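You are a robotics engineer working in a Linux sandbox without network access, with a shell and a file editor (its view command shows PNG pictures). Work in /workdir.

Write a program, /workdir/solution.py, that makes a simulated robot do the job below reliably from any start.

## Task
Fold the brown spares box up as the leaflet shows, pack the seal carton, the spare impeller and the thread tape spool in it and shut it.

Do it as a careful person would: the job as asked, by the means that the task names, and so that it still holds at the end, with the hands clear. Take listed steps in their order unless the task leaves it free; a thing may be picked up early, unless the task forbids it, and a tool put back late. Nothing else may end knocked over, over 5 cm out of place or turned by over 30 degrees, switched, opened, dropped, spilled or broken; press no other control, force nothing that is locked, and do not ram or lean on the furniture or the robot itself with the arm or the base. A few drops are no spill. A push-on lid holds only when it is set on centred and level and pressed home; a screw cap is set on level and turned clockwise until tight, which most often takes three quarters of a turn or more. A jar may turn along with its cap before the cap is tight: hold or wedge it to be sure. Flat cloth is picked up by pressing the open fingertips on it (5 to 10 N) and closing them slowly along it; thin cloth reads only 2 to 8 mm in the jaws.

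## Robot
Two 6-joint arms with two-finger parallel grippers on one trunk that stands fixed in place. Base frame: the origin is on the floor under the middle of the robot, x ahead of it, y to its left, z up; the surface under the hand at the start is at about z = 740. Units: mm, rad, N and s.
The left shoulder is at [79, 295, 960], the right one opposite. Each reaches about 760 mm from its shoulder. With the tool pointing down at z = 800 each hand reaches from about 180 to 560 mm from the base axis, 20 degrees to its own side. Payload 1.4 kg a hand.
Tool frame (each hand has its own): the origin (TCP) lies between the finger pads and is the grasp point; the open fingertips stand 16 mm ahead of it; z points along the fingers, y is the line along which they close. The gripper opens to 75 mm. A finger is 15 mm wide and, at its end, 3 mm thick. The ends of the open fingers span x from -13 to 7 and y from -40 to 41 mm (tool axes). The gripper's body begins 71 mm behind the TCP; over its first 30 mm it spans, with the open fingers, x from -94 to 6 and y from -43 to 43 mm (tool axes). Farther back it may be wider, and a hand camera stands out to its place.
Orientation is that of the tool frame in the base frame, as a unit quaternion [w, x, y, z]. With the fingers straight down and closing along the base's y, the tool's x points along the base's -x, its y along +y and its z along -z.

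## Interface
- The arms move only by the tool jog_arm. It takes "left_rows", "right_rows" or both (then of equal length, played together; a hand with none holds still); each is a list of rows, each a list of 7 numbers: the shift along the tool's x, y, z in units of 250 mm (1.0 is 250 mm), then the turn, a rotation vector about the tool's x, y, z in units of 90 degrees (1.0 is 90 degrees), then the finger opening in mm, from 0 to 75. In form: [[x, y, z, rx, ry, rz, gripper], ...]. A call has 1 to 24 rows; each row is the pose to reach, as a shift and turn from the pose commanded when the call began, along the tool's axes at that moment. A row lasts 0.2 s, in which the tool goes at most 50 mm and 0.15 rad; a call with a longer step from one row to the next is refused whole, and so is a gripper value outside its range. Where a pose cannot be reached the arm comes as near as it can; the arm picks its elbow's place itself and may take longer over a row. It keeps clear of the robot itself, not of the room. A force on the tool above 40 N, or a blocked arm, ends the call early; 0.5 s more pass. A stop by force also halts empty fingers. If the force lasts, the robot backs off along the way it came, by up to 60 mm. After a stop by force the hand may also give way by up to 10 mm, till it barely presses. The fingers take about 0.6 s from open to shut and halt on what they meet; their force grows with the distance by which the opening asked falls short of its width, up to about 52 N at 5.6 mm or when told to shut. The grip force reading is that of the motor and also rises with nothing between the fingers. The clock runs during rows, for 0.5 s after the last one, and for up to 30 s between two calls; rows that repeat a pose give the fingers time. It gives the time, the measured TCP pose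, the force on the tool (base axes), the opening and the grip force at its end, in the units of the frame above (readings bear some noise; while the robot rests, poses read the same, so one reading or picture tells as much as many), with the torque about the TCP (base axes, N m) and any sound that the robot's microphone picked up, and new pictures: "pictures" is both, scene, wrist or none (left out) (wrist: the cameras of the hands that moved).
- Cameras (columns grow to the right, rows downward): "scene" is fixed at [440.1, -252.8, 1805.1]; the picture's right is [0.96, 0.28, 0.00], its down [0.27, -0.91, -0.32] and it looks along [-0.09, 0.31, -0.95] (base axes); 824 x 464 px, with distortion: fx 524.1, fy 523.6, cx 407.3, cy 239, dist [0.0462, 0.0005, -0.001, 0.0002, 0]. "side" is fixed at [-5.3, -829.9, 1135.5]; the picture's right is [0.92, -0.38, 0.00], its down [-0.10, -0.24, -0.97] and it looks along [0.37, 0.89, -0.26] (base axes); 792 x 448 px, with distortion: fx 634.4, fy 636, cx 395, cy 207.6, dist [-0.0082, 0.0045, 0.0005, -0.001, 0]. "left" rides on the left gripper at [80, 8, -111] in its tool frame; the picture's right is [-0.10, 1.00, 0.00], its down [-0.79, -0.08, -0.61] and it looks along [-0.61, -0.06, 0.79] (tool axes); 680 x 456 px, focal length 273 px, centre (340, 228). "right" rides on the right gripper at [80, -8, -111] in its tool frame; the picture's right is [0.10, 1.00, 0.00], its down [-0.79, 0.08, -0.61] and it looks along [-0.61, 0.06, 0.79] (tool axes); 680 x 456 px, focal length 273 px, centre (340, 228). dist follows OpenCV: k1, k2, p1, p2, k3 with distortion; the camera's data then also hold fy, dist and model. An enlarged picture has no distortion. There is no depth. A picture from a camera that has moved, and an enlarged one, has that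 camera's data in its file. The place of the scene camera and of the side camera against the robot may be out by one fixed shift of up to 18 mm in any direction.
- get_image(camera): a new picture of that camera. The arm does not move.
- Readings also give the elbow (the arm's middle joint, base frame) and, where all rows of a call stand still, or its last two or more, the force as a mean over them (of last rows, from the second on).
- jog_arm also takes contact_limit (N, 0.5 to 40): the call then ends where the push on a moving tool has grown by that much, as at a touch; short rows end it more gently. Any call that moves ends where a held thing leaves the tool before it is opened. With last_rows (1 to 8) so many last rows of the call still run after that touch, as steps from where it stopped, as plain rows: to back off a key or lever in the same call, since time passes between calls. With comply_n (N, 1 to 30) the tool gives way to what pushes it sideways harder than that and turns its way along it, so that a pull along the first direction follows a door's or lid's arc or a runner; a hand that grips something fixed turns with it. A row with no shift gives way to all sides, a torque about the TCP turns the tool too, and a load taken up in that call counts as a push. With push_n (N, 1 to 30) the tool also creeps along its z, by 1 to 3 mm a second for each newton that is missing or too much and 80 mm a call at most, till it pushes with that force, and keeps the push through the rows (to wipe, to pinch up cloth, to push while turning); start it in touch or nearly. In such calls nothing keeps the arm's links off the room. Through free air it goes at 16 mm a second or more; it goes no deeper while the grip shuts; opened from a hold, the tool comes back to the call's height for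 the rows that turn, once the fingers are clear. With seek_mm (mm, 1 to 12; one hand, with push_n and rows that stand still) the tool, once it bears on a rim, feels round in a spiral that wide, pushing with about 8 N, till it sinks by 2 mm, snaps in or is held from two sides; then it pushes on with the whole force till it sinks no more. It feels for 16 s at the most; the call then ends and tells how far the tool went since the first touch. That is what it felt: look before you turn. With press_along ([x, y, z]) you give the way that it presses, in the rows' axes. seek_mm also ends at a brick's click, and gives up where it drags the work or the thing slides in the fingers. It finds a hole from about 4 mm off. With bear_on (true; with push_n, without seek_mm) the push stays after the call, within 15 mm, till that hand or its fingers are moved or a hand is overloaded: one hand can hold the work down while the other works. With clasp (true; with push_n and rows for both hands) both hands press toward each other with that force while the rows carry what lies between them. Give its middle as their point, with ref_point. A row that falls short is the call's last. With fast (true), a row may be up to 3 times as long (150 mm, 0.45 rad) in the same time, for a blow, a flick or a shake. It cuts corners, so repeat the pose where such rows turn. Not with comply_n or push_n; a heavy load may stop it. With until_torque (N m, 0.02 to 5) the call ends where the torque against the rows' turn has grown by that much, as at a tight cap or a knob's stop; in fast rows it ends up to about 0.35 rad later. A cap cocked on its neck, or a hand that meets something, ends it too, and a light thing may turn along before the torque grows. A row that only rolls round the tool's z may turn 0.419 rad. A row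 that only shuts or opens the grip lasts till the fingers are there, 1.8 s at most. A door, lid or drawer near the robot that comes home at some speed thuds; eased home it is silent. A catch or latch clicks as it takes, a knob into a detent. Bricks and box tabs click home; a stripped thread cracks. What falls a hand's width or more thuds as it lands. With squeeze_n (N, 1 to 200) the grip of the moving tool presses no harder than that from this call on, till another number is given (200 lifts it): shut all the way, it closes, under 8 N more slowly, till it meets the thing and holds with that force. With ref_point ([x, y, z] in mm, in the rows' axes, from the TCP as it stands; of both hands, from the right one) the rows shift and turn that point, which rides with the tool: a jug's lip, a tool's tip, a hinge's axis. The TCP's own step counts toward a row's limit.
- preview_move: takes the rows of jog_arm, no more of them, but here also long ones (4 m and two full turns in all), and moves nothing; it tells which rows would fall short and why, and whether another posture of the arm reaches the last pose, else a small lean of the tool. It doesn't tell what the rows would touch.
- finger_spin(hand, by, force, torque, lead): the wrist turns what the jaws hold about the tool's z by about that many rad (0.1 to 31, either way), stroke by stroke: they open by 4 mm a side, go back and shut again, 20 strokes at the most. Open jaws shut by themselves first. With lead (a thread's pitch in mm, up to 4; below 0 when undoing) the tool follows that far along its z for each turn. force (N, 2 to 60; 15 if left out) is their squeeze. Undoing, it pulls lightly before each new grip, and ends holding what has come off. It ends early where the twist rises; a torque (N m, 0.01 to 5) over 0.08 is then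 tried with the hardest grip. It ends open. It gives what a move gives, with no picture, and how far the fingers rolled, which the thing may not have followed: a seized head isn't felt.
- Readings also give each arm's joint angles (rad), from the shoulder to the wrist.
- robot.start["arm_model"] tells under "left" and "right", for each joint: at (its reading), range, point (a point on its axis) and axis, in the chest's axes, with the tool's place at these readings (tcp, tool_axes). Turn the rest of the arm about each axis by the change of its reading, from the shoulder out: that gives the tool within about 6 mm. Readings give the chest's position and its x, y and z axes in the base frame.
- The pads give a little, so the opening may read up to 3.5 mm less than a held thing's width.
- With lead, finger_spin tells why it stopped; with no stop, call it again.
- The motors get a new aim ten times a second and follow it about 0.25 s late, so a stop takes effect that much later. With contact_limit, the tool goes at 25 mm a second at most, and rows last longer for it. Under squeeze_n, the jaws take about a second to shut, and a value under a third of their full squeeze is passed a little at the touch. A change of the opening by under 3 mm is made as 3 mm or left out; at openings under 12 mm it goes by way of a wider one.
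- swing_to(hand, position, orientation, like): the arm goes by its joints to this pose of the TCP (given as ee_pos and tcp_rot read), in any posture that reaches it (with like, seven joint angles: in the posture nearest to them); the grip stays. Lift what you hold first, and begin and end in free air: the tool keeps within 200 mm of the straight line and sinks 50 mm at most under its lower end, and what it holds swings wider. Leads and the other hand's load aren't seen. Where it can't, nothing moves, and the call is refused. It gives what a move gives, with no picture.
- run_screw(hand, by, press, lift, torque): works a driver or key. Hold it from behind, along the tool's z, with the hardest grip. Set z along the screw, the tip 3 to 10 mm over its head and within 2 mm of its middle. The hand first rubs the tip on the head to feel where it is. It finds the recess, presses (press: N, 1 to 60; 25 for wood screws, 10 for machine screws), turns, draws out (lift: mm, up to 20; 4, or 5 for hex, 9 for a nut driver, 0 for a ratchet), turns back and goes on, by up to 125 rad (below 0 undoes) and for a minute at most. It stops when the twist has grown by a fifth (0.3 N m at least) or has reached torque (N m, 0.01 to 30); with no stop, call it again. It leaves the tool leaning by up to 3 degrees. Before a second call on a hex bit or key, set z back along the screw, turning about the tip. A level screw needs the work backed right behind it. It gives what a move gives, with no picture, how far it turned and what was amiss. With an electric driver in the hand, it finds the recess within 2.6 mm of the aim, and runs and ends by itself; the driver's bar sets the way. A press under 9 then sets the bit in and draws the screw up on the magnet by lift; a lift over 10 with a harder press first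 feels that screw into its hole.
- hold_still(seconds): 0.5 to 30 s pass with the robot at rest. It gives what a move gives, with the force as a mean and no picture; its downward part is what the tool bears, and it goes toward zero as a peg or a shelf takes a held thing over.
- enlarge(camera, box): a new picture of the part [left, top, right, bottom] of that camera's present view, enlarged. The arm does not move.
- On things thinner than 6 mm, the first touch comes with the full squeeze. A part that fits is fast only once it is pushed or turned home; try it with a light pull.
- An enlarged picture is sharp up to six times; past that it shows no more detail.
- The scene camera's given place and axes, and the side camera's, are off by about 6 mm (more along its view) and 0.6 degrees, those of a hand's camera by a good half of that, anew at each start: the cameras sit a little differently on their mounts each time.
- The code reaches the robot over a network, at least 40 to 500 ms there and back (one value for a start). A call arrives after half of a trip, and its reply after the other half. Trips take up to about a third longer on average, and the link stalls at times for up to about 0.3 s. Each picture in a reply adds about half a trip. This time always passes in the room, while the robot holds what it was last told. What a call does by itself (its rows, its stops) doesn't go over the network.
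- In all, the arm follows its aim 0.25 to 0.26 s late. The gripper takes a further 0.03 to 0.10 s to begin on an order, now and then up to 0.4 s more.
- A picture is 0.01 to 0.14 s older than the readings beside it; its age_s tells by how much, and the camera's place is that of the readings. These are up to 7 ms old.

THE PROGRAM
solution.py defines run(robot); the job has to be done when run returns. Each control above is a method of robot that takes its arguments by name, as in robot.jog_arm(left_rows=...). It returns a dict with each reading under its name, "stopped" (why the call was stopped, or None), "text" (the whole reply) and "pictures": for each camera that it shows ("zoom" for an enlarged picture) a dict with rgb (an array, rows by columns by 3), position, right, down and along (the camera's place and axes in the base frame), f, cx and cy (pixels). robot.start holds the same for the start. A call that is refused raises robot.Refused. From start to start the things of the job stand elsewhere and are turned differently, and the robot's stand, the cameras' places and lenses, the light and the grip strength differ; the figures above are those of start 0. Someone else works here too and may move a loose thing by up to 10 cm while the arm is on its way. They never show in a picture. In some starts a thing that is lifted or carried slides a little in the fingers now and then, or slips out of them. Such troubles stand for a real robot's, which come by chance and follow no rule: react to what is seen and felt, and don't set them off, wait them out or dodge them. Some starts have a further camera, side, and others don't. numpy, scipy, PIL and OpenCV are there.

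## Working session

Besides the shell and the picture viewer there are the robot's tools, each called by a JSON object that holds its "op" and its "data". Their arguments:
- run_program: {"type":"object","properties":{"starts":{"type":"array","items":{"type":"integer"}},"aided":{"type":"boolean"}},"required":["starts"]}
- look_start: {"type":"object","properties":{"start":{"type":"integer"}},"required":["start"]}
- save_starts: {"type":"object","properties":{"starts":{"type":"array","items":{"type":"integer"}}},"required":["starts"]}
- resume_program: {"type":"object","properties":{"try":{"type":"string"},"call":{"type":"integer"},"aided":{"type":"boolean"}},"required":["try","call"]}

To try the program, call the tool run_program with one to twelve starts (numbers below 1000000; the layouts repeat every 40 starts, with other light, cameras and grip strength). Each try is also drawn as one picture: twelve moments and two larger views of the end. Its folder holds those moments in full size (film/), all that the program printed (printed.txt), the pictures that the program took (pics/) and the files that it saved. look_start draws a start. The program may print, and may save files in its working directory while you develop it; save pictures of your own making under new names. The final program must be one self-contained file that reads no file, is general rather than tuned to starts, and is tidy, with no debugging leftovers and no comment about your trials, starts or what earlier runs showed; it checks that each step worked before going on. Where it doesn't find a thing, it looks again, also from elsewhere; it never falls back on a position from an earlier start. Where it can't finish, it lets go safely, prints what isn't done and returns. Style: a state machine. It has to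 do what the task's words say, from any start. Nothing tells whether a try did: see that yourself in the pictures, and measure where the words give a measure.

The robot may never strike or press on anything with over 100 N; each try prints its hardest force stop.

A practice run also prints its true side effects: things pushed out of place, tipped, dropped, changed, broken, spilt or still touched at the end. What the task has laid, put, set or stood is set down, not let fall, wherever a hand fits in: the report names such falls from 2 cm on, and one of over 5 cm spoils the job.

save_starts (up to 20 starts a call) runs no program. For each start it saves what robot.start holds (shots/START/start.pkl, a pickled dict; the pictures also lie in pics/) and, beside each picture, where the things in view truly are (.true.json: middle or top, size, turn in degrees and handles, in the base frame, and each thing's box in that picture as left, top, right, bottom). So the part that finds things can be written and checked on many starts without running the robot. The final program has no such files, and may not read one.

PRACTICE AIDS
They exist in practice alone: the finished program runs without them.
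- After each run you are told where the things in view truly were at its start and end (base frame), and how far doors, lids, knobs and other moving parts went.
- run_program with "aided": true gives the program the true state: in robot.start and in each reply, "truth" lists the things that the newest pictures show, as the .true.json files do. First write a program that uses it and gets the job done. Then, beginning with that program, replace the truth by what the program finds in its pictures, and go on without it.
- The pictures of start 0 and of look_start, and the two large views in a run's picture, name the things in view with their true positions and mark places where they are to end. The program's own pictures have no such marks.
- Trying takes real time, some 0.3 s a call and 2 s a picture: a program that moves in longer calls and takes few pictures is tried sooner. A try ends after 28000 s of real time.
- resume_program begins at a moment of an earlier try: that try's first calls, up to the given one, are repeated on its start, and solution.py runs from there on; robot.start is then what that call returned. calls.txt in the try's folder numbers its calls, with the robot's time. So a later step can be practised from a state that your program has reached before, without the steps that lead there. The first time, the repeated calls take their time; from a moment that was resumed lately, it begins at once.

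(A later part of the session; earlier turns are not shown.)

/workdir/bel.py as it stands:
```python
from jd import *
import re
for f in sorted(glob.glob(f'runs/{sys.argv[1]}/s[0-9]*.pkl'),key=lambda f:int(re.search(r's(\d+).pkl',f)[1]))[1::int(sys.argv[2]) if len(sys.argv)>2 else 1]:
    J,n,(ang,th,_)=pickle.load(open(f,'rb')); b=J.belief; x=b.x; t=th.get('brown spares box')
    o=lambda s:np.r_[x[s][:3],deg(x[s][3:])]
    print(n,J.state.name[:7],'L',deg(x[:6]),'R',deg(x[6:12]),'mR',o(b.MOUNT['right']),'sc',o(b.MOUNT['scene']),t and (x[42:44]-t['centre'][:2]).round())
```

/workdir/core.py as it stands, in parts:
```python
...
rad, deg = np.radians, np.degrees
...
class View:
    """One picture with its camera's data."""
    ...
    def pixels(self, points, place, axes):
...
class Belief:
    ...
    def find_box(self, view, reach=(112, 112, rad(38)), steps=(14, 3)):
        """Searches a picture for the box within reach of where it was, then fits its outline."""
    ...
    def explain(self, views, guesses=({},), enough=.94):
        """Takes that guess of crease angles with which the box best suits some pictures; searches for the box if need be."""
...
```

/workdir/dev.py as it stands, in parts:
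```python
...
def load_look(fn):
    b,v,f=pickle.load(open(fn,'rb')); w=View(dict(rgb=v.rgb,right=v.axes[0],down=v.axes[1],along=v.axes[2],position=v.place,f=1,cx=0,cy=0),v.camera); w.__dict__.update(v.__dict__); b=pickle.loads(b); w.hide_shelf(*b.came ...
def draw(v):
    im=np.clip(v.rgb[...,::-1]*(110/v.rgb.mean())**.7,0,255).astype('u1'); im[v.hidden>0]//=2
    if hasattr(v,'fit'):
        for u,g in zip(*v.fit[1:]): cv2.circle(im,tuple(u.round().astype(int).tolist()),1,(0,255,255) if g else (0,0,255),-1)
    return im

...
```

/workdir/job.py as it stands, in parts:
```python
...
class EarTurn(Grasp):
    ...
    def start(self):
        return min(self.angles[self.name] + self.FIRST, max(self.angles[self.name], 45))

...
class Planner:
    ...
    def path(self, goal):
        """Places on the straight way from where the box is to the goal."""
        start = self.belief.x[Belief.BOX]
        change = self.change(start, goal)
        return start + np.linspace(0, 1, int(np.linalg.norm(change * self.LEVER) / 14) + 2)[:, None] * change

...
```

```bash
cd /workdir
head -42 runs/089_start8/log.txt | cut -c1-230; python - <<'EOF'
import pickle,sys; sys.path.insert(0,'/workdir')
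from jd import *
import glob
for r in sorted(glob.glob('runs/08[789]_start*')):
    f=sorted(glob.glob(r+'/s*.pkl'),key=lambda s:int(s.split('/s')[-1][:-4]))[1]; J=pickle.load(open(f,'rb'))[0]; n=int(r.split('start')[1]); print(r,J.scout.bench[0],pickle.load(open('state/env.pkl','rb'))[n][0])
EOF
```

```text
== SURVEY call 0 t=0 box (0,0,0)
  (look002 right 0.74)
== SIDES call 14 t=43 box (289,138,-2)
plan left ('R', -1, 35, 0, 104) None
pinched (-1, 35) R -3.0 3 0.84 0.27 -0.26 0.39 [51.6, 51.4, 50.8, 50.8, 50.8] {'R': 46.1} [292, 144] -2.0
 seen {'R': '20+-1.5'} fit 1.00 {'R': 19.7} [291, 144] -2.0
  settle [ 0.9  0.3 -2.1] -> [-0.4 -0.1 -2. ] 6 calls; trim [ 0.4  4.9 -4.6  2.6  0.  -7. ]
  # 48 stopped in row 3 (left hand): the held thing left the tool; the commanded pose is now the measured one
 held 14.97 {'R': 102.3} [286, 139] -2.0 [74.2 -2.5 46.5] F[-2.7  1.9 12.3] g2.0/58.4
 seen {'R': '61+-1.3'} fit 1.00 {'R': 58.6} [290, 140] -3.0
== SIDES call 58 t=128 box (287,140,-3)
slide left ('R', 1, 0) [320. 180.] 26.72
 seen {} fit 1.00 {} [316, 177] 27.0
plan left ('R', -1, 12, 0, 149) None
 held 20.0 {'R': 149.6, 'RB': -33.7, 'RF': -33.3} [323, 172] 27.0 [55.6 -4.7 24. ] F[-0.4 -1.6  8.7] g2.0/59.1
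 seen {'R': '91+-0.8'} fit 0.99 {'R': 89.1, 'RB': -16.7, 'RF': -16.4} [325, 175] 27.0
== SIDES call 89 t=192 box (322,176,27)
aside right seal carton [ 269. -416.]
 picked seal carton [414.9 -69.7] 180 0 true [404.0, -80.0, 752.0] yaw -87.0 tilt 0 inbox [ -41.6 -265.4   12. ] {} [325, 175] 27.0 [ -24.5 -260.1    4.2] F[-0.   1.   4.4] g54.6/16.9
  # 104 heard: thud
While standing the sides up: the seal carton is not where it was.
== RECOVER call 106 t=231 box (322,176,27)
== SIDES call 116 t=258 box (322,174,27)
aside right thread tape spool [ 244. -416.]
  settle [ 0.4 -0.3  2.1] -> [0.2 1.3 1.1] 6 calls; trim [  3.4 -11.6   0.6  -2.6   0.3   0. ]
 picked thread tape spool [540.5 -42.7] 90 0 true [533.0, -60.0, 749.0] yaw 134.0 tilt 0 inbox [  83.2 -303.8    9. ] {} [325, 175] 27.0 [ 100.4 -289.8    3.7] F[ 0.5 -0.4  1.3] g53.2/16.2
While standing the sides up: the thread tape spool is not where it was.
== RECOVER call 137 t=301 box (322,174,27)
== SIDES call 148 t=331 box (322,174,27)
aside right spare impeller [ 244. -416.]
 picked spare impeller [ 291.7 -100.1] 225 0 true [284.0, -109.0, 751.0] yaw 29.0 tilt 0 inbox [-161.1 -236.    11. ] {} [325, 175] 27.0 [-150.5 -231.9    0.5] F[-1.   0.7  2.7] g51.0/17.6
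slide left ('R', 1, 15) [400.   0.] 46.64
 seen {} fit 1.00 {'R': 87.0} [403, 3] 47.0
slide left ('R', 1, 15) [420.   0.] 46.23
 seen {} fit 1.00 {} [421, 2] 47.0
plan left ('L', 1, 12, 0, 149) None
pinched (1, 12) L -2.5 3 1.0 -0.22 -0.21 0.12 [54.8, 52.8, 52.2, 51.8, 45.2] {'L': 13.1} [420, 1] 47.0
 seen {'L': '15+-2.0'} fit 1.00 {} [421, 3] 47.0
 held 9.98 {'L': 69.7} [426, 13] 48.0 [-93.4   1.3  48.4] F[-1.4 -0.7  2.6] g1.8/59.0
 seen {'L': '42+-2.0'} fit 1.00 {'L': 38.5} [431, 17] 47.0
  settle [-0.6 -4.6 -1.9] -> [-0.8  2.   0.7] 6 calls; trim [ -7.2  11.8 -20.2  17.7  10.    0. ]
  # 244 the left forearm leant on something, up to 4 N
runs/087_start2 [ 248. -556.] 250.0
runs/087_start3 [ 204. -412.] 202.0
runs/087_start4 [ 308. -468.] 298.0
runs/087_start5 [ 252. -572.] 250.0
runs/087_start6 [ 244. -420.] 250.0
runs/087_start7 [ 288. -520.] 298.0
runs/088_start10 [ 200. -564.] 199.0
runs/088_start11 [ 196. -412.] 196.0
runs/088_start12 [ 264. -456.] 247.0
runs/088_start13 [ 212. -560.] 196.0
runs/088_start8 [ 176. -472.] 157.0
runs/088_start9 [ 300. -564.] 298.0
runs/089_start11 [ 192. -412.] 196.0
runs/089_start14 [ 236. -508.] 250.0
runs/089_start15 [ 248. -512.] 247.0
runs/089_start16 [ 256. -460.] 250.0
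runs/089_start17 [ 300. -420.] 298.0
runs/089_start8 [ 164. -476.] 157.0
```

View /workdir/runs/089_start8/film.png

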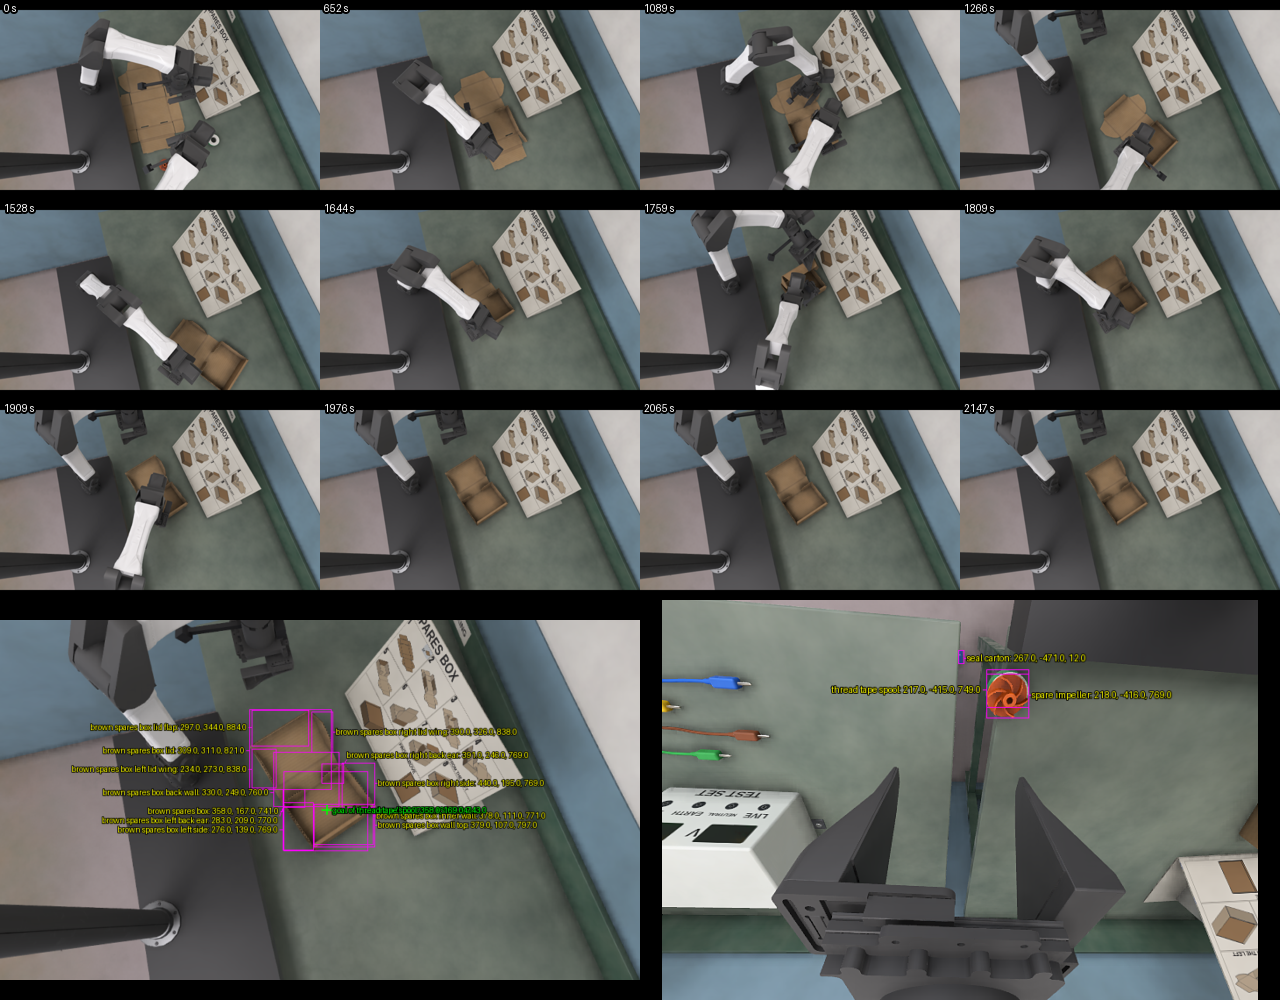

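```bash
cd /workdir && grep -n -m3 -B3 "out of reach\.$" runs/089_start8/log.txt | cut -c1-200 | tail -5; echo ---11; grep -n "" runs/089_start11/log.txt | sed -n '/== SHUT/,$p' | cut -c1-215 | head -48
```

```text
--
160-== PACK call 827 t=1907 box (359,179,20)
161-plan right ('spare impeller', 240, 24, array([-3. , 16.7]), np.float64(8.0)) None
162-  # 830 right hand out of reach, approached as far as the arm can: row 7 (row 7: the arm would meet the robot's body; short by 7.0 mm and 0.035 rad)
163:While packing the parts: a move was stopped: out of reach.
---11
169:== SHUT call 893 t=1875 box (317,138,-9)
170:plan left ('shut', -1, 12, 0) ('wall', 0, 1, -15)
171: lid [ 88   0 -35  75] [ 0.6 -1.5 -0.5] {'B': 84.7, 'lid': 4.9, 'LB': 89.2} [327, 127] -10.0 [  0.6  41.7 170.4] F[2.5 2.  1. ] g75.0/0.0 hold 6.6
172:  # 908 the right forearm leant on something, up to 7 N
173: lid [ 90  12 -40  75] [ 1.3 16.6 -3. ] {'B': 89.4, 'lid': -1.1, 'flap': 73.0} [327, 127] -10.0 [  1.3  37.6 168.9] F[0.6 6.9 5.5] g75.0/0.6 hold 6.7
174:  # 911 the right forearm leant on something, up to 5 N
175:  # 912 the right forearm leant on something, up to 7 N
176: lid [ 90.  12. -40.  56.] [ 4.3 20.2 -5.5] {'B': 90.5, 'T': 81.8, 'lid': -12.2, 'LB': 90.2, 'flap': 88.7} [327, 118] -11.0 [  4.3  48.4 160.2] F[0.3 5.7 6.6] g57.4/17.1 hold 8.2
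177: lid [ 90.  12. -31.  46.] [ 6.2 29.2 -8.4] {'lid': -17.6, 'flap': 108.3} [327, 116] -11.0 [  6.2  59.  151.3] F[0.4 5.7 2.8] g46.8/20.8 hold 8.0
178: lid [ 90.  12. -21.  34.] [ 6.8 23.9 -6.1] {'T': 82.8, 'I': 97.6, 'flap': 117.0} [327, 114] -11.0 [  6.8  57.3 148. ] F[1.8 4.6 1.9] g43.1/47.7 hold 10.2
179: lid [ 90.  13. -19.  34.] [ 5.9 22.7 -5.6] {'lid': -15.5} [327, 114] -11.0 [  5.9  54.3 147.6] F[0.3 5.3 1.9] g43.1/47.5 hold 8.7
180: lid [90. 44. 12. 34.] [ 0.9 15.  10.8] {'B': 75.4, 'I': 96.2, 'lid': -0.1, 'LB': 88.5, 'flap': 149.9} [306, 33] -12.0 [  0.9   1.8 132.3] F[-2.   4.4  9.3] g40.9/46.4
181: lid [89. 74. 40. 34.] [ 2.  20.3 23. ] {'RB': 89.9, 'B': 23.9, 'lid': 83.9, 'LB': 91.1, 'flap': 148.6} [307, 27] -12.0 [  2.  -13.5  97.9] F[-2.1  3.5  8.4] g40.3/54.2
182:  # 933 stopped in row 7 (left hand): the held thing left the tool; the commanded pose is now the measured one
183: lid [90. 44. 12. 34.] [-0.1 -5.1 -6.9] {'RB': 88.0, 'B': 46.5, 'lid': 50.8, 'LB': 88.0, 'flap': 138.5} [307, 31] -11.0 [ -0.1 -18.3 114.6] F[ 0.8 -1.2  0.3] g34.1/1.2
184: lid [ 90.  13. -19.  34.] [-5.5 -3.6 -6.2] {'B': 37.6, 'lid': 19.7, 'flap': 137.0} [305, 46] -10.0 tilt 12 755.0 [ -5.5  28.1 147. ] F[ 0.9 -0.3 -0.1] g34.4/4.1
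185:While shutting the lid: the flap does not go in.
186:== RECOVER call 939 t=1940 box (317,138,-8)
187:  (look099 scene 0.00)
188:  # 945 left hand out of reach, approached as far as the arm can: row 24 (row 24: the arm would meet the robot's body; short by 8.0 mm and 0.035 rad)
189:== SHUT call 954 t=1976 box (298,59,-9)
190:slide right ('R', -1, -30) [360.  40.] 341.41
191: seen {} fit 0.96 {'R': 88.8, 'B': 42.2, 'F': 89.5, 'lid': 33.5, 'flap': 86.8} [364, 28] -20.0
192:plan left ('shut', -1, 25, 25) ('wall', 0, -1, -15)
193: lid [ 88   0 -35  75] [-1.7 -4.8  1.2] {'I': 97.4, 'lid': 47.8} [364, 28] -20.0 [ 23.3  39.1 173.2] F[0.7 0.7 0.1] g74.7/0.1 hold 4.5
194: lid [ 90  12 -40  75] [-1.5 -3.8  1. ] {'lid': 52.8} [364, 28] -20.0 [ 23.5  18.  173.8] F[0.3 1.7 1.6] g74.7/0.1 hold 5.5
195: lid [ 90.  12. -40.  56.] [-1.2 -3.7  0.8] {'lid': 53.7} [364, 28] -20.0 [ 23.8  25.3 167.6] F[ 0.1  1.3 -0.3] g55.8/0.0 hold 4.8
196: lid [ 90.  12. -31.  46.] [-3.4 -3.7 -1.5] {} [364, 28] -20.0 [ 21.6  26.7 159.3] F[-0.7  1.4 -1.2] g45.9/0.1 hold 6.3
197: lid [ 90.  12. -21.  34.] [-7.2 -5.2 -3. ] {'lid': 55.4} [364, 28] -20.0 [ 17.8  28.7 152.2] F[-1.8  0.7  0.7] g34.1/0.1 hold 5.5
198: lid [ 90.  13. -19.  34.] [-7.7 -6.7 -6.2] {'B': 62.4, 'lid': 57.6} [364, 28] -20.0 [ 17.3  25.4 148.2] F[-1.   0.9  0.6] g34.1/0.0 hold 5.3
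199: lid [90. 44. 12. 34.] [ 0.2 10.2  9.3] {'RB': 92.7, 'I': 96.3, 'LB': 92.9, 'flap': 122.4} [362, 2] -21.0 [ 25.2  -3.2 132. ] F[-0.7  1.4  4.9] g32.5/1.9
200: lid [ 90.  13. -19.  34.] [-5.9 -6.3 -5.5] {'RB': 88.1, 'B': 55.8, 'lid': 53.5, 'LB': 88.1, 'flap': 107.8} [358, 4] -20.0 [ 19.1  25.7 148.9] F[ 3.8 -1.1  0.6] g32.2/0.3
201: lid [ 90.  12. -21.  34.] [-6.7 -6.7 -5.4] {'flap': 105.6} [358, 4] -20.0 [ 18.3  27.2 149.9] F[ 1.8 -1.   0.6] g32.2/0.4
202: lid [ 90.  12. -31.  46.] [-2.7 -4.  -1.9] {'lid': 50.1, 'flap': 86.9} [358, 4] -20.0 [ 22.3  26.5 158.9] F[ 1.3 -0.8  0.2] g46.2/0.1
203:While shutting the lid: a wing does not go in.
204:== RECOVER call 1007 t=2052 box (357,40,-19)
205:== SHUT call 1017 t=2079 box (355,16,-18)
206:plan right ('R', -1, -45) None
207:slide right ('R', -1, -45) [354.7  16.3] -18.34
208: seen {} fit 0.99 {'B': 47.1, 'lid': 43.7} [359, 4] -21.0
209:== SHUT call 1026 t=2095 box (355,16,-19)
210:plan left ('L', 1, 15) None
211:slide left ('L', 1, 15) [354.9  15.5] -18.91
212: seen {} fit 1.00 {} [359, 5] -21.0
213:== SHUT call 1038 t=2121 box (354,17,-19)
214:slide right ('L', -1, 45) [380.   0.] 331.11
215: seen {} fit 0.95 {} [380, -13] -30.0
216:plan left ('shut', -1, 25, 0) ('wall', 0, -1, -15)
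```

```bash
cd /workdir && echo ---15; sed -n '/== FRONT_WALL/,$p' runs/089_start15/log.txt | cut -c1-215 | head -34; echo ---16;  grep -m1 -B6 -A8 "^While" runs/089_start16/log.txt | cut -c1-200; echo ---17; grep -m1 -B6 -A6 "^While" runs/089_start17/log.txt | cut -c1-200
```

```text
---15
== FRONT_WALL call 437 t=889 box (400,59,-14)
slide left ('L', 1, 0) [440.  60.] 6.03
 seen {} fit 1.00 {} [441, 55] 5.0
slide left ('L', 1, 0) [420.  40.] 15.65
 seen {} fit 1.00 {} [421, 33] 15.0
plan right ('F', 1, 10, 0) ('hold', 150, 240, 0)
  settle [ 0.2 -2.  -0.5] -> [1.1 1.2 2.2] 6 calls; trim [ 1.8  0.8 -6.8  3.2 -2.5  0. ]
 rise {'RF': 89.2, 'F': 86.0, 'T': 0.0, 'LF': 89.1} [421, 33] 15.0 [  1.9 -62.4 100.3] F[-3.9 -4.7  0.5] g2.1/51.8 hold 10.3
 risen 0 {} [421, 33] 15.0 [  1.8 -61.4 100.5] F[-2.1 -3.9  1.3] g2.1/52.0 hold 9.2
 seen {'F': '47+-0.8', 'I': '19+-1.7'} fit 1.00 {'F': 47.1, 'I': 20.3, 'LF': 88.0} [420, 32] 15.0
 deep 0 0.7 [ 0.8 -0.3  0.8] {'RF': 87.9, 'T': 1.1, 'I': 9.1} [420, 32] 15.0 [   0.8 -104.8   44.5] F[-1.   0.4  0.2] g2.4/51.4 hold 10.0
 top {'F': 16.4, 'T': 94.3, 'I': 13.2} [420, 32] 15.0 [   1.7 -119.    22.3] F[-1.2 -1.6  3.4] g2.5/51.6 hold 10.4
 again {'B': 2.5, 'F': 62.8, 'T': 49.0, 'I': 6.5} [420, 32] 15.0 tilt 3 745.0 [  0.8 -87.7  59.9] F[ 2.2 -0.4  0.5] g2.2/52.0 hold 10.0
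 seen {'F': '41+-1.2', 'T': '47+-5.3', 'I': '19+-4.7'} fit 0.99 {'B': -0.0, 'F': 39.1, 'T': 52.2, 'I': 15.2} [420, 32] 15.0
 up 1.0 [-1.3 -1.  -2.3] {'B': 4.4, 'F': 78.3, 'lid': 2.0} [420, 33] 15.0 tilt 6 751.0 [ -1.3 -40.2  70.9] F[ 0.9 -3.5  0.2] g74.8/1.5 hold 9.5
 roll [-1.7  9.6 34.3] {'R': 89.1, 'B': 5.7, 'T': -5.7, 'I': 119.1, 'lid': -0.0, 'L': 92.2, 'LF': 116.7} [420, 34] 15.0 tilt 6 748.0 [ -1.7 -41.4  44.4] F[-4.4 -4.2 14.4] g49.0/51.6 hold 10.8
 clamp {'RF': 88.9, 'B': 2.6, 'F': 79.8} [420, 34] 15.0 tilt 3 744.0 [ -0.8 -44.2  37.4] F[-0.7 -0.6  7.2] g49.1/51.9 hold 11.9
 drag 12 -32.0 {'B': -0.0, 'F': 73.3, 'T': 17.3, 'I': 103.1, 'L': 90.3, 'LF': 88.8} [421, 34] 15.0 [  0.9 -51.   11.3] F[ 1.   1.6 18.2] g48.9/8.8 hold 9.6
 drag 18 -32.0 {'F': 74.3, 'T': 8.2, 'I': 111.4, 'LF': 91.2} [420, 33] 15.0 [ -0.1 -51.7  11.4] F[-2.7  0.  16.4] g47.7/17.9 hold 10.2
  (look067 right 0.75)
 seen {'F': '39+-1.4', 'T': '56+-5.5', 'I': '31+-5.3'} fit 0.99 {'RF': 87.8, 'F': 41.8, 'T': 15.4, 'I': 70.1, 'LF': 87.8} [420, 33] 15.0
== FRONT_WALL call 552 t=1079 box (421,36,16)
plan right ('F', 1, 10, 0) ('hold', 150, 240, 0)
 up 1.0 [-1.7  1.2 -1.3] {'B': 3.4, 'F': 87.0, 'L': 87.1, 'LF': 89.3} [420, 33] 15.0 tilt 4 747.0 [ -1.7 -38.1  71.8] F[-0.2 -3.9  1.3] g74.8/1.3 hold 11.5
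 roll [-2.8 -1.  -4.6] {'B': -0.0, 'F': 88.1, 'T': 42.1, 'I': 106.5} [420, 33] 15.0 [ -2.8 -52.    5.4] F[0.3 0.2 0.8] g36.5/0.6 hold 11.4
 clamp {'F': 90.4, 'T': 56.7, 'I': 120.3} [420, 33] 15.0 [ -3.2 -62.    5.3] F[ 2.4  1.  -0.6] g11.2/3.5 hold 11.8
 drag 12 -32.0 {'T': 61.1, 'I': 118.4, 'L': 88.0} [420, 33] 15.0 [  0.1 -61.3  12.5] F[-1.5  0.7 18.2] g9.1/8.7 hold 10.0
 drag 18 -32.0 {} [420, 33] 15.0 [  0.7 -61.5  14.1] F[-1.3  0.3 18.8] g8.7/21.8 hold 9.7
  (look070 right 0.00)
 seen {'F': '48+-1.2', 'T': '60+-5.4', 'I': '36+-5.2'} fit 0.98 {'F': 52.0, 'T': 23.0, 'I': 71.1, 'LF': 87.9} [420, 33] 15.0
== FRONT_WALL call 603 t=1169 box (420,36,16)
plan right ('F', 1, 10, 0) ('hold', 150, 240, 0)
 up 1.0 [-2.2  1.8 -0.1] {'B': 2.4, 'F': 90.4, 'LF': 90.1} [420, 33] 15.0 tilt 2 744.0 [ -2.2 -37.4  73. ] F[ 1.7 -4.4 -0.1] g75.0/0.0 hold 10.3
 roll [-2.5  0.3 -4.4] {'B': -0.0, 'F': 88.1, 'T': 44.1, 'I': 104.2} [420, 34] 15.0 [ -2.5 -50.7   5.7] F[ 0.7 -0.5  2.5] g35.6/0.9 hold 11.1
---16
pinched (1, 25) I -2.5 3 1.0 -0.06 -0.07 0.16 [52.0, 51.7, 51.5, 48.9, 48.6] {'T': 6.4, 'I': 40.0} [417, 176] -41.0
 seen {'I': '15+-2.5'} fit 1.00 {'T': -1.2, 'I': 16.0} [417, 177] -41.0
== FRONT_EARS call 330 t=796 box (418,180,-41)
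slide left ('L', -1, 0) [360. 100.] -20.54
 seen {} fit 1.00 {'L': 86.1} [360, 97] -21.0
plan right ('RF', -1, 0) ('hold', 150, 180, 0)
While turning the front ears in: the right hand cannot reach [413.  56. 779.].
== RECOVER call 350 t=845 box (361,101,-21)
== FRONT_EARS call 364 t=884 box (362,101,-21)
plan right ('RF', -1, 0) ('hold', 150, 210, 0)
While turning the front ears in: the right hand cannot reach [412.  56. 779.].
== RECOVER call 375 t=914 box (360,101,-21)
== FRONT_EARS call 389 t=954 box (361,101,-21)
plan right ('RF', -1, 0) ('hold', 205, 90, 0)
While turning the front ears in: the right hand cannot reach [412.  57. 779.].
---17
plan right ('seal carton', 180, 24, array([-52.3,  -4. ]), np.float64(4.6)) None
 picked seal carton [ 488.5 -162.2] 180 24 true [492.0, -160.0, 752.0] yaw -97.0 tilt 0 inbox [-171.3 -325.1   12. ] {} [421, 201] 39.0 [-176.  -324.3    2. ] F[-0.1  0.3  1.4] g54.6/15.9
  settle [-0.6 -2.5 -4.4] -> [-1.1 -2.4 -1.7] 6 calls; trim [-0.9 -9.2  8.6 -6.8  0.8  0. ]
 put seal carton [-52.  -4.   0.] true [383.0, 164.0, 755.0] yaw -51.0 tilt 0 inbox [-50.7  -5.9  15. ] {} [421, 202] 39.0 [-52.3  -4.5   6.4] F[1.5 1.6 2. ] g54.6/16.3
 packed seal carton [-52.  -4.   0.] true [383.0, 165.0, 755.0] yaw -51.0 tilt 0 inbox [-50.1  -5.1  15. ] {} [421, 202] 39.0
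== PACK call 823 t=1744 box (419,201,39)
While packing the parts: the thread tape spool is not where it was.
== RECOVER call 826 t=1755 box (419,201,39)
== PACK call 837 t=1786 box (418,200,39)
While packing the parts: the thread tape spool is not where it was.
== RECOVER call 843 t=1801 box (418,200,39)
== PACK call 854 t=1832 box (418,201,39)
While packing the parts: the thread tape spool is not where it was.
```

```bash
cd /workdir && ls runs/089_start17/pics | tail -32 | tr '\n' ' '; ls runs/089_start8/pics | sed -n '18,44p' | tr '\n' ' '; sed -n '/^class Part/,/^class Scout/p' sv.py
```

```text
889_right.json 889_right.png 892_scene.json 892_scene.png 895_right.json 895_right.png 900_scene.json 900_scene.png 902_left.json 902_left.png 906_right.json 906_right.png 909_scene.json 909_scene.png 912_right.json 912_right.png 917_scene.json 917_scene.png 919_left.json 919_left.png 923_right.json 923_right.png 926_scene.json 926_scene.png 929_right.json 929_right.png 934_scene.json 934_scene.png 936_left.json 936_left.png 940_right.json 940_right.png 021_scene.png 023_left.json 023_left.png 041_scene.json 041_scene.png 042_side.json 042_side.png 045_left.json 045_left.png 046_scene.json 046_scene.png 047_side.json 047_side.png 049_left.json 049_left.png 067_scene.json 067_scene.png 068_side.json 068_side.png 072_left.json 072_left.png 073_scene.json 073_scene.png 074_side.json 074_side.png 075_scene.json 075_scene.png class Part:
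    """A thing to be packed. The jaws close along its y; its place is its x, y and yaw."""

    name, corners, slot, is_round = '', None, None, True

    def __init__(self):
        self.place, self.moved_aside = None, False
        self.spot = None        # its place in the box frame, once it is packed
        self.corners = np.array(self.corners, float)
        self.width, self.height = np.ptp(self.corners[:, 1:], axis=0)
        footprint = fill(outline_of(self.corners)[:, :2], 6)
        self.body = np.vstack([np.insert(footprint, 2, z, axis=1) for z in np.linspace(0, self.height, 4)])

    def coloured(self, view):
        """Where a picture has this part's colours."""
        raise NotImplementedError

    def points(self, place, shape=None):
        return (self.body if shape is None else shape) @ turn(Z, place[2]).T + [*place[:2], BENCH + CARD * (self.spot is not None)]

    def outline(self, view, camera, place):
        return cv2.convexHull(view.pixels(self.points(place, self.corners), *camera).clip(-3e3, 3e3).astype('f4'))[:, 0]

    def share_shown(self, view, camera, mask):
        """How much of the part shows in its colours where it is expected."""
        inside = cv2.fillConvexPoly(np.zeros_like(view.hidden), self.outline(view, camera, self.place).round().astype('i4'), 1) > 0
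        return (mask & inside).sum() / (inside.sum() + 50)

    def find(self, view, camera, bounds, mask, screened):
        """The part's place in a picture, or None."""
        against = np.where(screened, 0, np.where(view.card > 0, .3, 1)).astype('f4')
        _, labels, stats, middles = cv2.connectedComponentsWithStats(cv2.morphologyEx(mask.astype('u1'), cv2.MORPH_CLOSE, np.ones((3, 3))))
        best = .55, None
        for label in 1 + np.flatnonzero(stats[1:, 4] > 40):
            place = np.array([*view.on_plane(middles[label], BENCH + self.height / 2, *camera)[:2], 0])
            if (place[:2] > bounds[0] - 20).all() and (place[:2] < bounds[1] + 20).all():
                score, place = self.fit(view, camera, (mask & (labels == label)) - against, place)
                expected = self.place is not None and np.linalg.norm(place[:2] - self.place[:2]) < 25
                best = max(best, (score + .3 * (expected and score > .55), place), key=lambda entry: entry[0])
        return best[1]

    def fit(self, view, camera, evidence, place):
        """Lays the part's outline over a patch of its colour; gives how well they agree, and the place."""
        hull = self.outline(view, camera, place)
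        size = np.ptp(hull, axis=0).max()
        if not (.25 < (evidence > 0).sum() / (cv2.contourArea(hull) + 1) < 1.6 and size < 300):
            return 0, place
        scale, corner = 60 / size, hull.mean(0) - size
        patch = cv2.warpAffine(evidence, np.c_[scale * np.eye(2), -scale * corner], (120, 120))

        def inside(place):
            corners = np.round((self.outline(view, camera, place) - corner) * scale * 16).astype('i4')
            return cv2.fillConvexPoly(np.zeros((120, 120), 'u1'), corners, 1, shift=4) > 0

        def best_of(places):
            return max(places, key=lambda place: patch[inside(place)].sum())

        moves = np.eye(3)[:2] if self.is_round else np.diag([1, 1, .04])
        for step in (6, 4, 3, 2, 2, 1, 1, .5, .5):
            if step > 2 and not self.is_round:
                place = best_of([place + yaw * Z for yaw in rad(np.arange(-90, 90, 10))])
            for move in moves:
                place = best_of([place + k * step * move for k in (0, -1, 1, -2, 2)])
        covered = inside(place)
        hits, misses, spilt = patch[covered].clip(0).sum(), -patch[covered].clip(None, 0).sum(), patch[~covered].clip(0).sum()
        return hits / (hits + misses + spilt + 1) * (hits > .4 * covered.sum()), place


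class Carton(Part):
    name, slot, is_round = 'seal carton', (-53, -4), False
    corners = list(product((-20, 20), (-27.5, 27.5), (0, 24)))

    def coloured(self, view):
        return (view.blue > .12) & (view.blue - view.red > .24)


class Impeller(Part):
    name, slot = 'spare impeller', (-3, 28)
    corners = circle(26, 0) + circle(25, 11) + circle(7, 22)

    def coloured(self, view):
        return view.red > .42


class Spool(Part):
    name, slot = 'thread tape spool', (46, -14)
    corners = circle(27, 0) + circle(27, 18)

    def coloured(self, view):
        around = cv2.morphologyEx(view.light, cv2.MORPH_OPEN, np.ones((21, 21) if view.camera == 'scene' else (71, 71)))
        white = (view.light > np.maximum(around + .33, np.median(view.light[view.hidden == 0]) + .27)) & (abs(view.red - view.blue) < .27)
        return white | (view.red < -.33) & (view.blue < -.17)


class Scout:
```

```bash
cd /workdir && ls runs/089_start8/pics | grep right.png | head -14 | tr '\n' ' '; ls runs/089_start17/pics | grep png | tail -22 | head -8 | tr '\n' ' '; python - <<'EOF'
import cv2,glob,numpy as np
f=sorted(glob.glob('runs/089_start8/pics/*right.png'))
fs=['runs/089_start17/pics/895_right.png','runs/089_start17/pics/892_scene.png']+[x for x in f if 100<int(x.split('/')[-1][:3])<175][:4]
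print(fs)
ims=[cv2.resize(cv2.imread(x),(600,400)) for x in fs]
cv2.imwrite('m.png',np.vstack([np.hstack(ims[i:i+2]) for i in range(0,6,2)]))
EOF
```

```text
000_right.png 016_right.png 116_right.png 129_right.png 141_right.png 145_right.png 164_right.png 176_right.png 179_right.png 190_right.png 288_right.png 292_right.png 299_right.png 333_right.png 868_left.png 872_right.png 875_scene.png 878_right.png 883_scene.png 885_left.png 889_right.png 892_scene.png ['runs/089_start17/pics/895_right.png', 'runs/089_start17/pics/892_scene.png', 'runs/089_start8/pics/116_right.png', 'runs/089_start8/pics/129_right.png', 'runs/089_start8/pics/141_right.png', 'runs/089_start8/pics/145_right.png']
```

View /workdir/m.png

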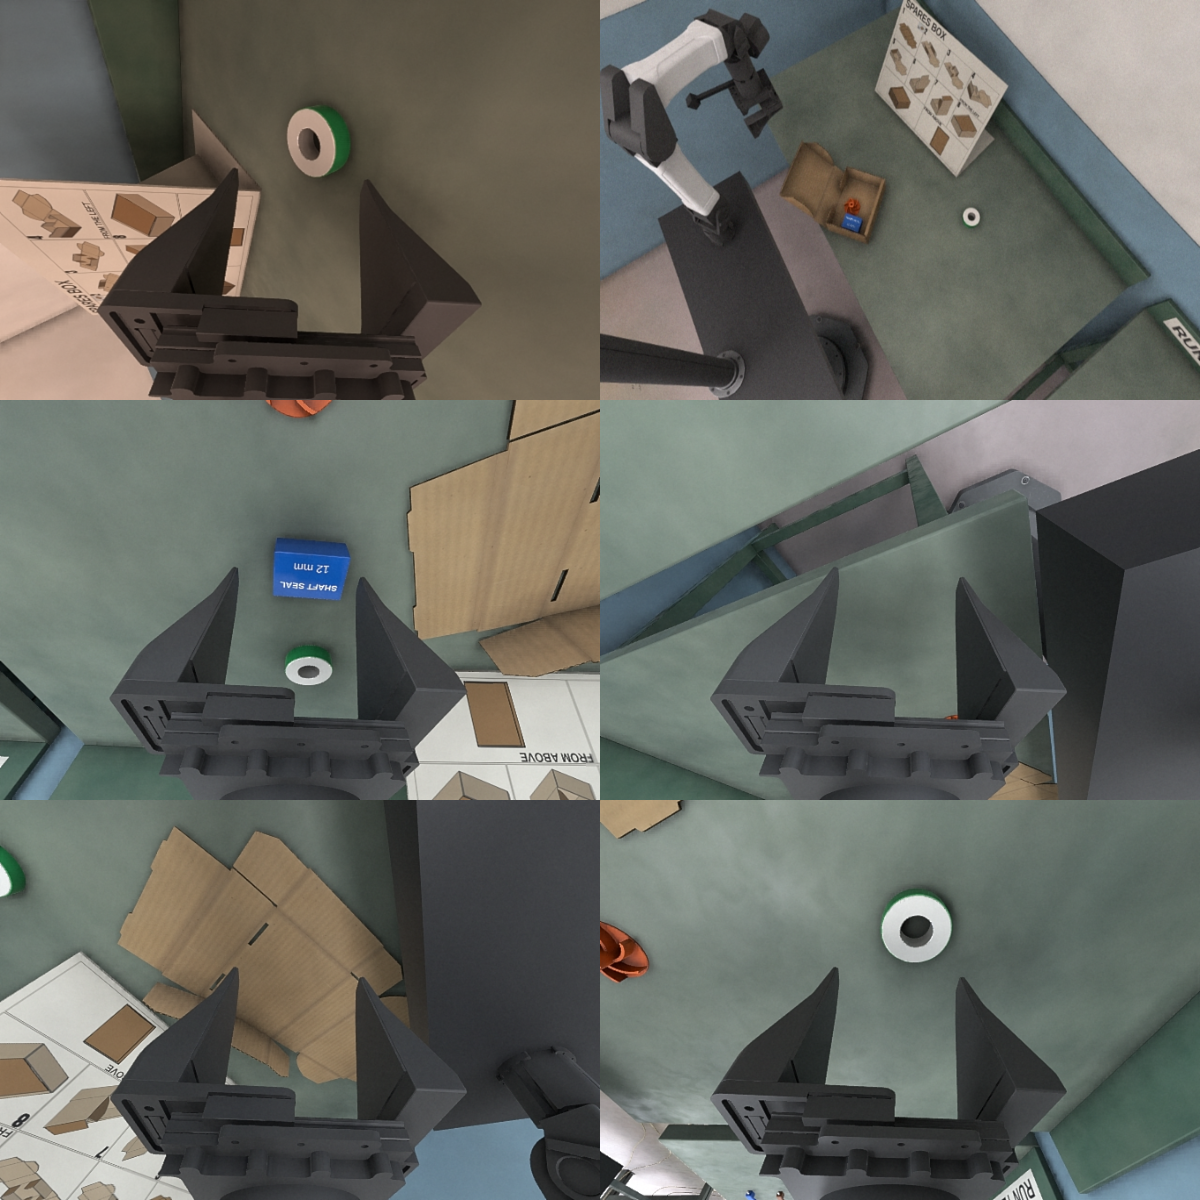

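```bash
cd /workdir && cat > t17.py <<'EOF'
from dev import *
import glob
rows={'scene':[],'hand':[]}
def stat(v,m): return [np.median(v.red[m]),np.median(v.blue[m])] if m.sum()>300 else [np.nan]*2
for n in range(40):
    s=pickle.load(open(f'shots/{n}/start.pkl','rb'))
    for c in('scene','left','right'):
        v=View(s['pictures'][c],c); sm=cv2.GaussianBlur(v.rgb.astype('f4'),(0,0),2)
        if c=='scene':
            g=np.stack(np.meshgrid(np.arange(0,130,4.),np.arange(-220,220,4.),869),-1).reshape(-1,3); u,w=v.pixels(g,v.place,v.axes).astype(int).T; k=(u>0)&(w>0)&(u<v.red.shape[1])&(w<v.red.shape[0]); px=sm[w[k],u[k]]
        else:
            H,W=v.red.shape; px=sm[int(.78*H):int(.95*H),int(.35*W):int(.65*W)].reshape(-1,3)
        m=np.median(np.log(px+1)-np.log(px[:,1:2]+1),0) if len(px)>50 else [np.nan]*3
        t=v.red-v.blue; card=(t>np.median(t)+.3)&(v.red<.45)&(v.light>3.8); green=(v.red+v.blue<np.percentile(v.red+v.blue,30))&~card&(v.light>3.8)
        rows['scene' if c=='scene' else 'hand'].append([m[0],m[2],np.median(px[:,1]) if len(px) else np.nan,*stat(v,card),*stat(v,green)])
for k,r in rows.items():
    r=np.array(r); print(k,np.isfinite(r).sum(0)); print(' mean',np.nanmean(r,0).round(3),'\n sd',np.nanstd(r,0).round(3),'\n min',np.nanmin(r,0).round(3),'\n max',np.nanmax(r,0).round(3))
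    for a in(3,5):
        d=r[:,a:a+2]-r[:,:2]; print(' rel',np.nanmedian(d,0).round(3),(1.48*np.nanmedian(abs(d-np.nanmedian(d,0)),0)).round(3),np.nanstd(d,0).round(3),np.nanmin(d,0).round(2),np.nanmax(d,0).round(2))
EOF
python t17.py 2>&1 | grep -v Warn; python - <<'EOF'
from dev import *
B,v,f=load_look('runs/089_start8/look002.pkl'); print(B.x[42:45],deg(B.x[:12])); g=B.explain([v]); print(g,v.far,B.x[42:45],deg(B.x[6:12]))
B,v,f=load_look('runs/089_start8/look002.pkl'); g=B.find_box(v); print(g,v.far,B.x[42:45],deg(B.x[6:12])); cv2.imwrite('m.png',draw(v))
EOF
python bel.py 089_start8 | head -14 | cut -c1-200
```

```text
scene [39 39 40 40 40 40 40]
 mean [ 0.   0.  67.7  0.2 -0.3 -0.1 -0.1] 
 sd [ 0.   0.  13.3  0.   0.   0.   0. ] 
 min [-0.1 -0.  44.1  0.1 -0.3 -0.1 -0.1] 
 max [ 0.1  0.1 95.2  0.2 -0.2 -0.  -0. ]
 rel [ 0.2 -0.3] [0. 0.] [0. 0.] [ 0.2 -0.3] [ 0.2 -0.3]
 rel [-0.1 -0.1] [0. 0.] [0. 0.] [-0.1 -0.1] [-0.1 -0.1]
hand [80 80 80 80 80 80 80]
 mean [ 0.   0.  57.6  0.2 -0.3 -0.1 -0.1] 
 sd [0.  0.  8.4 0.  0.  0.  0. ] 
 min [-0.1 -0.1 35.9  0.1 -0.4 -0.2 -0.2] 
 max [ 0.2  0.1 80.7  0.3 -0.2  0.1 -0. ]
 rel [ 0.2 -0.3] [0. 0.] [0. 0.] [ 0.1 -0.3] [ 0.2 -0.2]
 rel [-0.1 -0.1] [0. 0.] [0. 0.] [-0.1 -0.1] [-0.1 -0.1]
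[291.5 147.8  -0. ] [ 0.4  0.1  0.1 -1.6  2.2 -0.2  0.   0.   0.   0.   0.   0. ]
0.8582089552238806 11.486309498840685 [289.2 138.5  -0. ] [ 1.6 -0.8 -1.6 -2.2  0.6 -0.9]
0.8582089552238806 12.30532749295928 [289.1 138.1  -0. ] [ 1.7 -0.8 -1.6 -2.1  0.8 -0.8]
14 SIDES L [ 2.3  0.6 -0.4 -1.7  2.   1.4] R [ 1.7 -0.7 -1.6 -2.   0.8 -0.8] mR [ 1.8  0.2 -0.8  0.   0.3  0. ] sc [ 0.7 -2.   4.2  0.2  0.  -0.2] None
58 SIDES L [ 1.5 -0.7  0.7 -1.8  1.9 -0.1] R [ 2.2 -0.5 -2.1 -2.3  0.8  0.1] mR [ 1.4  0.3 -1.   0.1  0.5  0.1] sc [-2.8  2.1  3.7  0.3  0.1 -0.7] [-3. -0.]
89 SIDES L [ 1.4 -0.8  0.7 -1.8  1.8 -0.1] R [ 2.2 -0.5 -2.  -2.3  0.8  0.1] mR [ 1.4  0.3 -1.   0.1  0.5  0.1] sc [-2.9  2.   3.7  0.3  0.1 -0.7] [-3.  1.]
106 RECOVER L [ 1.4 -0.8  0.7 -1.8  1.8 -0.1] R [ 2.2 -0.5 -2.  -2.3  0.8  0. ] mR [ 1.1  0.2 -1.5 -0.   0.4  0.2] sc [-2.9  2.   3.7  0.3  0.1 -0.7] [-3.  1.]
116 SIDES L [ 1.4 -0.7  0.6 -1.7  1.8 -0.2] R [ 2.8 -0.1 -1.9 -2.9  1.6  0.4] mR [ 1.5  0.4 -1.5  0.   0.5  0.2] sc [-1.   4.2  4.3  0.2  0.2 -0.7] [-3. -1.]
137 RECOVER L [ 1.4 -0.7  0.6 -1.7  1.8 -0.2] R [ 2.8 -0.  -1.9 -2.9  1.6  0.4] mR [ 1.3  0.8 -1.8 -0.   0.4  0.2] sc [-1.   4.2  4.3  0.2  0.2 -0.7] [-3. -1.]
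148 SIDES L [ 1.4 -0.7  0.6 -1.7  1.8 -0.2] R [ 2.8  0.  -1.8 -2.9  1.8  0.4] mR [ 1.5  0.6 -1.8 -0.   0.5  0.3] sc [-0.5  5.   4.7  0.2  0.2 -0.8] [-3. -1.]
251 BACK_EA L [ 1.3 -0.9  0.7 -1.5  2.1 -0.5] R [ 2.9  0.1 -2.  -3.   1.7  0.7] mR [ 1.4  0.5 -1.7 -0.   0.5  0.3] sc [-0.2  6.3  5.1  0.2  0.3 -1. ] [-5. -2.]
283 BACK_EA L [-0.5 -0.9  0.5 -1.6  2.1 -0.6] R [ 2.6 -0.1 -1.3 -3.8  2.1 -1.3] mR [ 1.2 -0.5 -1.7 -0.5  0.3  0.1] sc [ 8.4 10.1  4.8  0.2  0.2  0.6] [ 7. 10.]
317 FRONT_E L [-0.6 -0.9  0.6 -1.6  2.2 -0.6] R [ 2.7 -0.2 -1.2 -3.7  2.  -1.3] mR [ 1.4 -0.4 -1.7 -0.4  0.3  0.1] sc [ 8.2 10.4  4.8  0.2  0.2  0.6] [ 4. 11.]
343 FRONT_E L [-0.6 -0.9  0.6 -1.6  2.2 -0.7] R [ 2.7 -0.2 -1.3 -3.7  2.  -1.2] mR [ 1.4 -0.4 -1.7 -0.4  0.3  0.1] sc [ 8.  10.5  4.8  0.2  0.2  0.5] [ 5. 10.]
365 FRONT_E L [-0.6 -0.9  0.6 -1.5  2.2 -0.6] R [ 2.7 -0.2 -1.  -3.9  2.  -1.4] mR [ 1.6 -0.6 -1.2 -0.3  0.2  0.2] sc [ 8.  10.3  4.8  0.2  0.2  0.6] [ 3. 11.]
387 FRONT_E L [-0.6 -0.9  0.6 -1.5  2.1 -0.6] R [ 2.8 -0.3 -0.8 -4.1  1.9 -1.4] mR [ 1.5 -0.7 -1.1 -0.4  0.2  0.2] sc [ 8.2 10.3  4.7  0.3  0.2  0.6] [ 2. 12.]
419 FRONT_W L [-0.6 -0.9  0.7 -1.5  2.1 -0.7] R [ 2.8 -0.3 -0.9 -4.   1.9 -1.5] mR [ 1.6 -0.4 -1.  -0.3  0.1  0.2] sc [ 8.  10.5  4.7  0.2  0.2  0.6] [ 5. 11.]
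```

View /workdir/m.png

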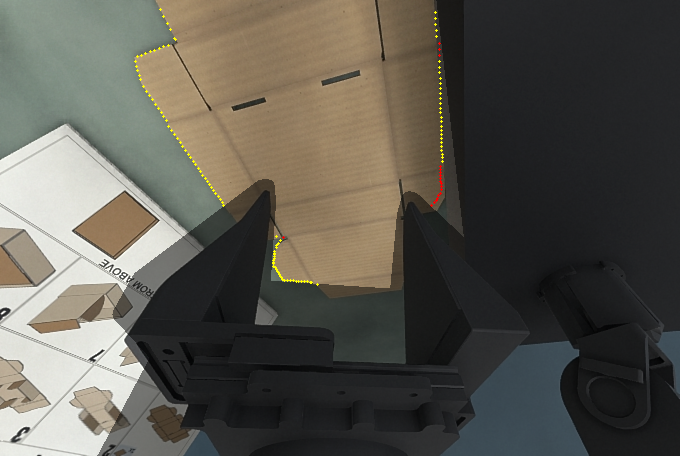

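```bash
cd /workdir && sed -i 's/^import glob$/import glob; np.set_printoptions(precision=3)/' t17.py && python t17.py 2>&1 | grep -v Warn; sed -n '/^def find_leaflet/,/^class Part/p' sv.py; ls t_parts.py && cat t_parts.py | head -40
```

```text
scene [39 39 40 40 40 40 40]
 mean [ 0.011  0.024 67.718  0.181 -0.265 -0.075 -0.089] 
 sd [ 0.029  0.032 13.306  0.027  0.029  0.027  0.029] 
 min [-0.063 -0.034 44.107  0.119 -0.314 -0.139 -0.136] 
 max [ 0.075  0.074 95.154  0.24  -0.219 -0.009 -0.046]
 rel [ 0.171 -0.29 ] [0.002 0.003] [0.004 0.004] [ 0.16 -0.3 ] [ 0.18 -0.28]
 rel [-0.085 -0.114] [0.004 0.006] [0.005 0.006] [-0.1  -0.12] [-0.08 -0.1 ]
hand [80 80 80 80 80 80 80]
 mean [ 0.008  0.011 57.598  0.176 -0.265 -0.08  -0.093] 
 sd [0.039 0.032 8.433 0.037 0.032 0.035 0.031] 
 min [-0.075 -0.089 35.889  0.104 -0.354 -0.153 -0.182] 
 max [ 0.18   0.071 80.724  0.336 -0.195  0.078 -0.023]
 rel [ 0.168 -0.275] [0.008 0.008] [0.013 0.011] [ 0.14 -0.32] [ 0.23 -0.25]
 rel [-0.09  -0.104] [0.006 0.008] [0.007 0.009] [-0.1  -0.13] [-0.06 -0.09]
def find_leaflet(view, belief, colour):
    """Points on the leaflet, which leans back from its foot."""
    evidence = np.clip((view.light - colour[2] + 3 * (view.red - colour[0]) - .27) / .1, -1, 1) * (view.card < 0)
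    rim = [(x, 192 * t, 265 * t) for x in (-232, 232) for t in np.linspace(0, 1, 12)] + [(x, -20, 0) for x in range(-210, 211, 14)]
    place = view.match(evidence, LEAFLET[::7], rim, np.array([640, 150, -np.pi / 2]), (200, 360, rad(48)), (20, 5), *belief.camera(view))
    return LEAFLET @ turn(Z, place[2]).T + [*place[:2], BENCH]


def circle(radius, height):
    return [(radius * np.cos(a), radius * np.sin(a), height) for a in np.arange(20) * np.pi / 10]


class Part:
t_parts.py
from sv import *
import pickle,json,time
np.set_printoptions(precision=1,suppress=True,linewidth=200)
class F: pass
env=pickle.load(open('state/env.pkl','rb')); bad=[]; tt=0
for n in range(40):
    f=F(); f.start=pickle.load(open(f'shots/{n}/start.pkl','rb')); r=Rig(f); B=r.belief; out=f'{n} '
    for c in('scene','left','right'):
        T={t['name']:t for t in json.load(open(f'shots/{n}/pics/000_{c}.true.json'))['things']}
        v=r.view(f.start['pictures'][c],c)
        if c=='scene':
            b=T['brown spares box']; B.x[B.BOX]=[*b['centre'][:2],rad(b['yaw'])]; col=bench_colour(v,B); v.hide(env[n][1][::3],*B.camera(v),20); bounds=find_bench(v,B,col); out+=f'{bounds.ravel()} d{bounds[0,0]-env[n][0]:.0f} '
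        v.hide(env[n][1][::3],*B.camera(v),20); out+=c[0]+':'
        for P in(Carton,Impeller,Spool):
            p=P(); t0=time.time(); pl=p.find(v,B.camera(v),bounds); tt+=time.time()-t0; t=T.get(p.name); t=t if t and 'box' in t else None
            if pl is None:
                if t: 
                    l,tp,rr,bt=t['box']; h=(v.hidden[tp:bt,l:rr]>0).mean(); out+=' -' if h>.3 else ' MISS'
                    if h<=.3: bad.append((n,c,t['box']))
                else: out+=' .'
            elif not t: out+=f' FALSE{pl}'
            else: out+=f" {np.linalg.norm(pl[:2]-t['centre'][:2]):.0f}"+('' if p.is_round else f"/{(deg(pl[2])+90-t['yaw']+90)%180-90:.0f}")
        out+='  '
    print(out if 'MISS' in out or 'FALSE' in out else out.split('s:')[0],end=' | ')
ims=[]
for n,c,(l,t,rr,b) in bad[:24]:
    i=cv2.imread(f'shots/{n}/pics/000_{c}.png'); i=cv2.resize(i[max(t-15,0):b+15,max(l-15,0):rr+15],(130,130)); cv2.putText(i,f'{n}{c[0]}',(2,12),0,.45,(0,255,255)); ims.append(i)
cv2.imwrite('m.png',np.hstack(ims))
```

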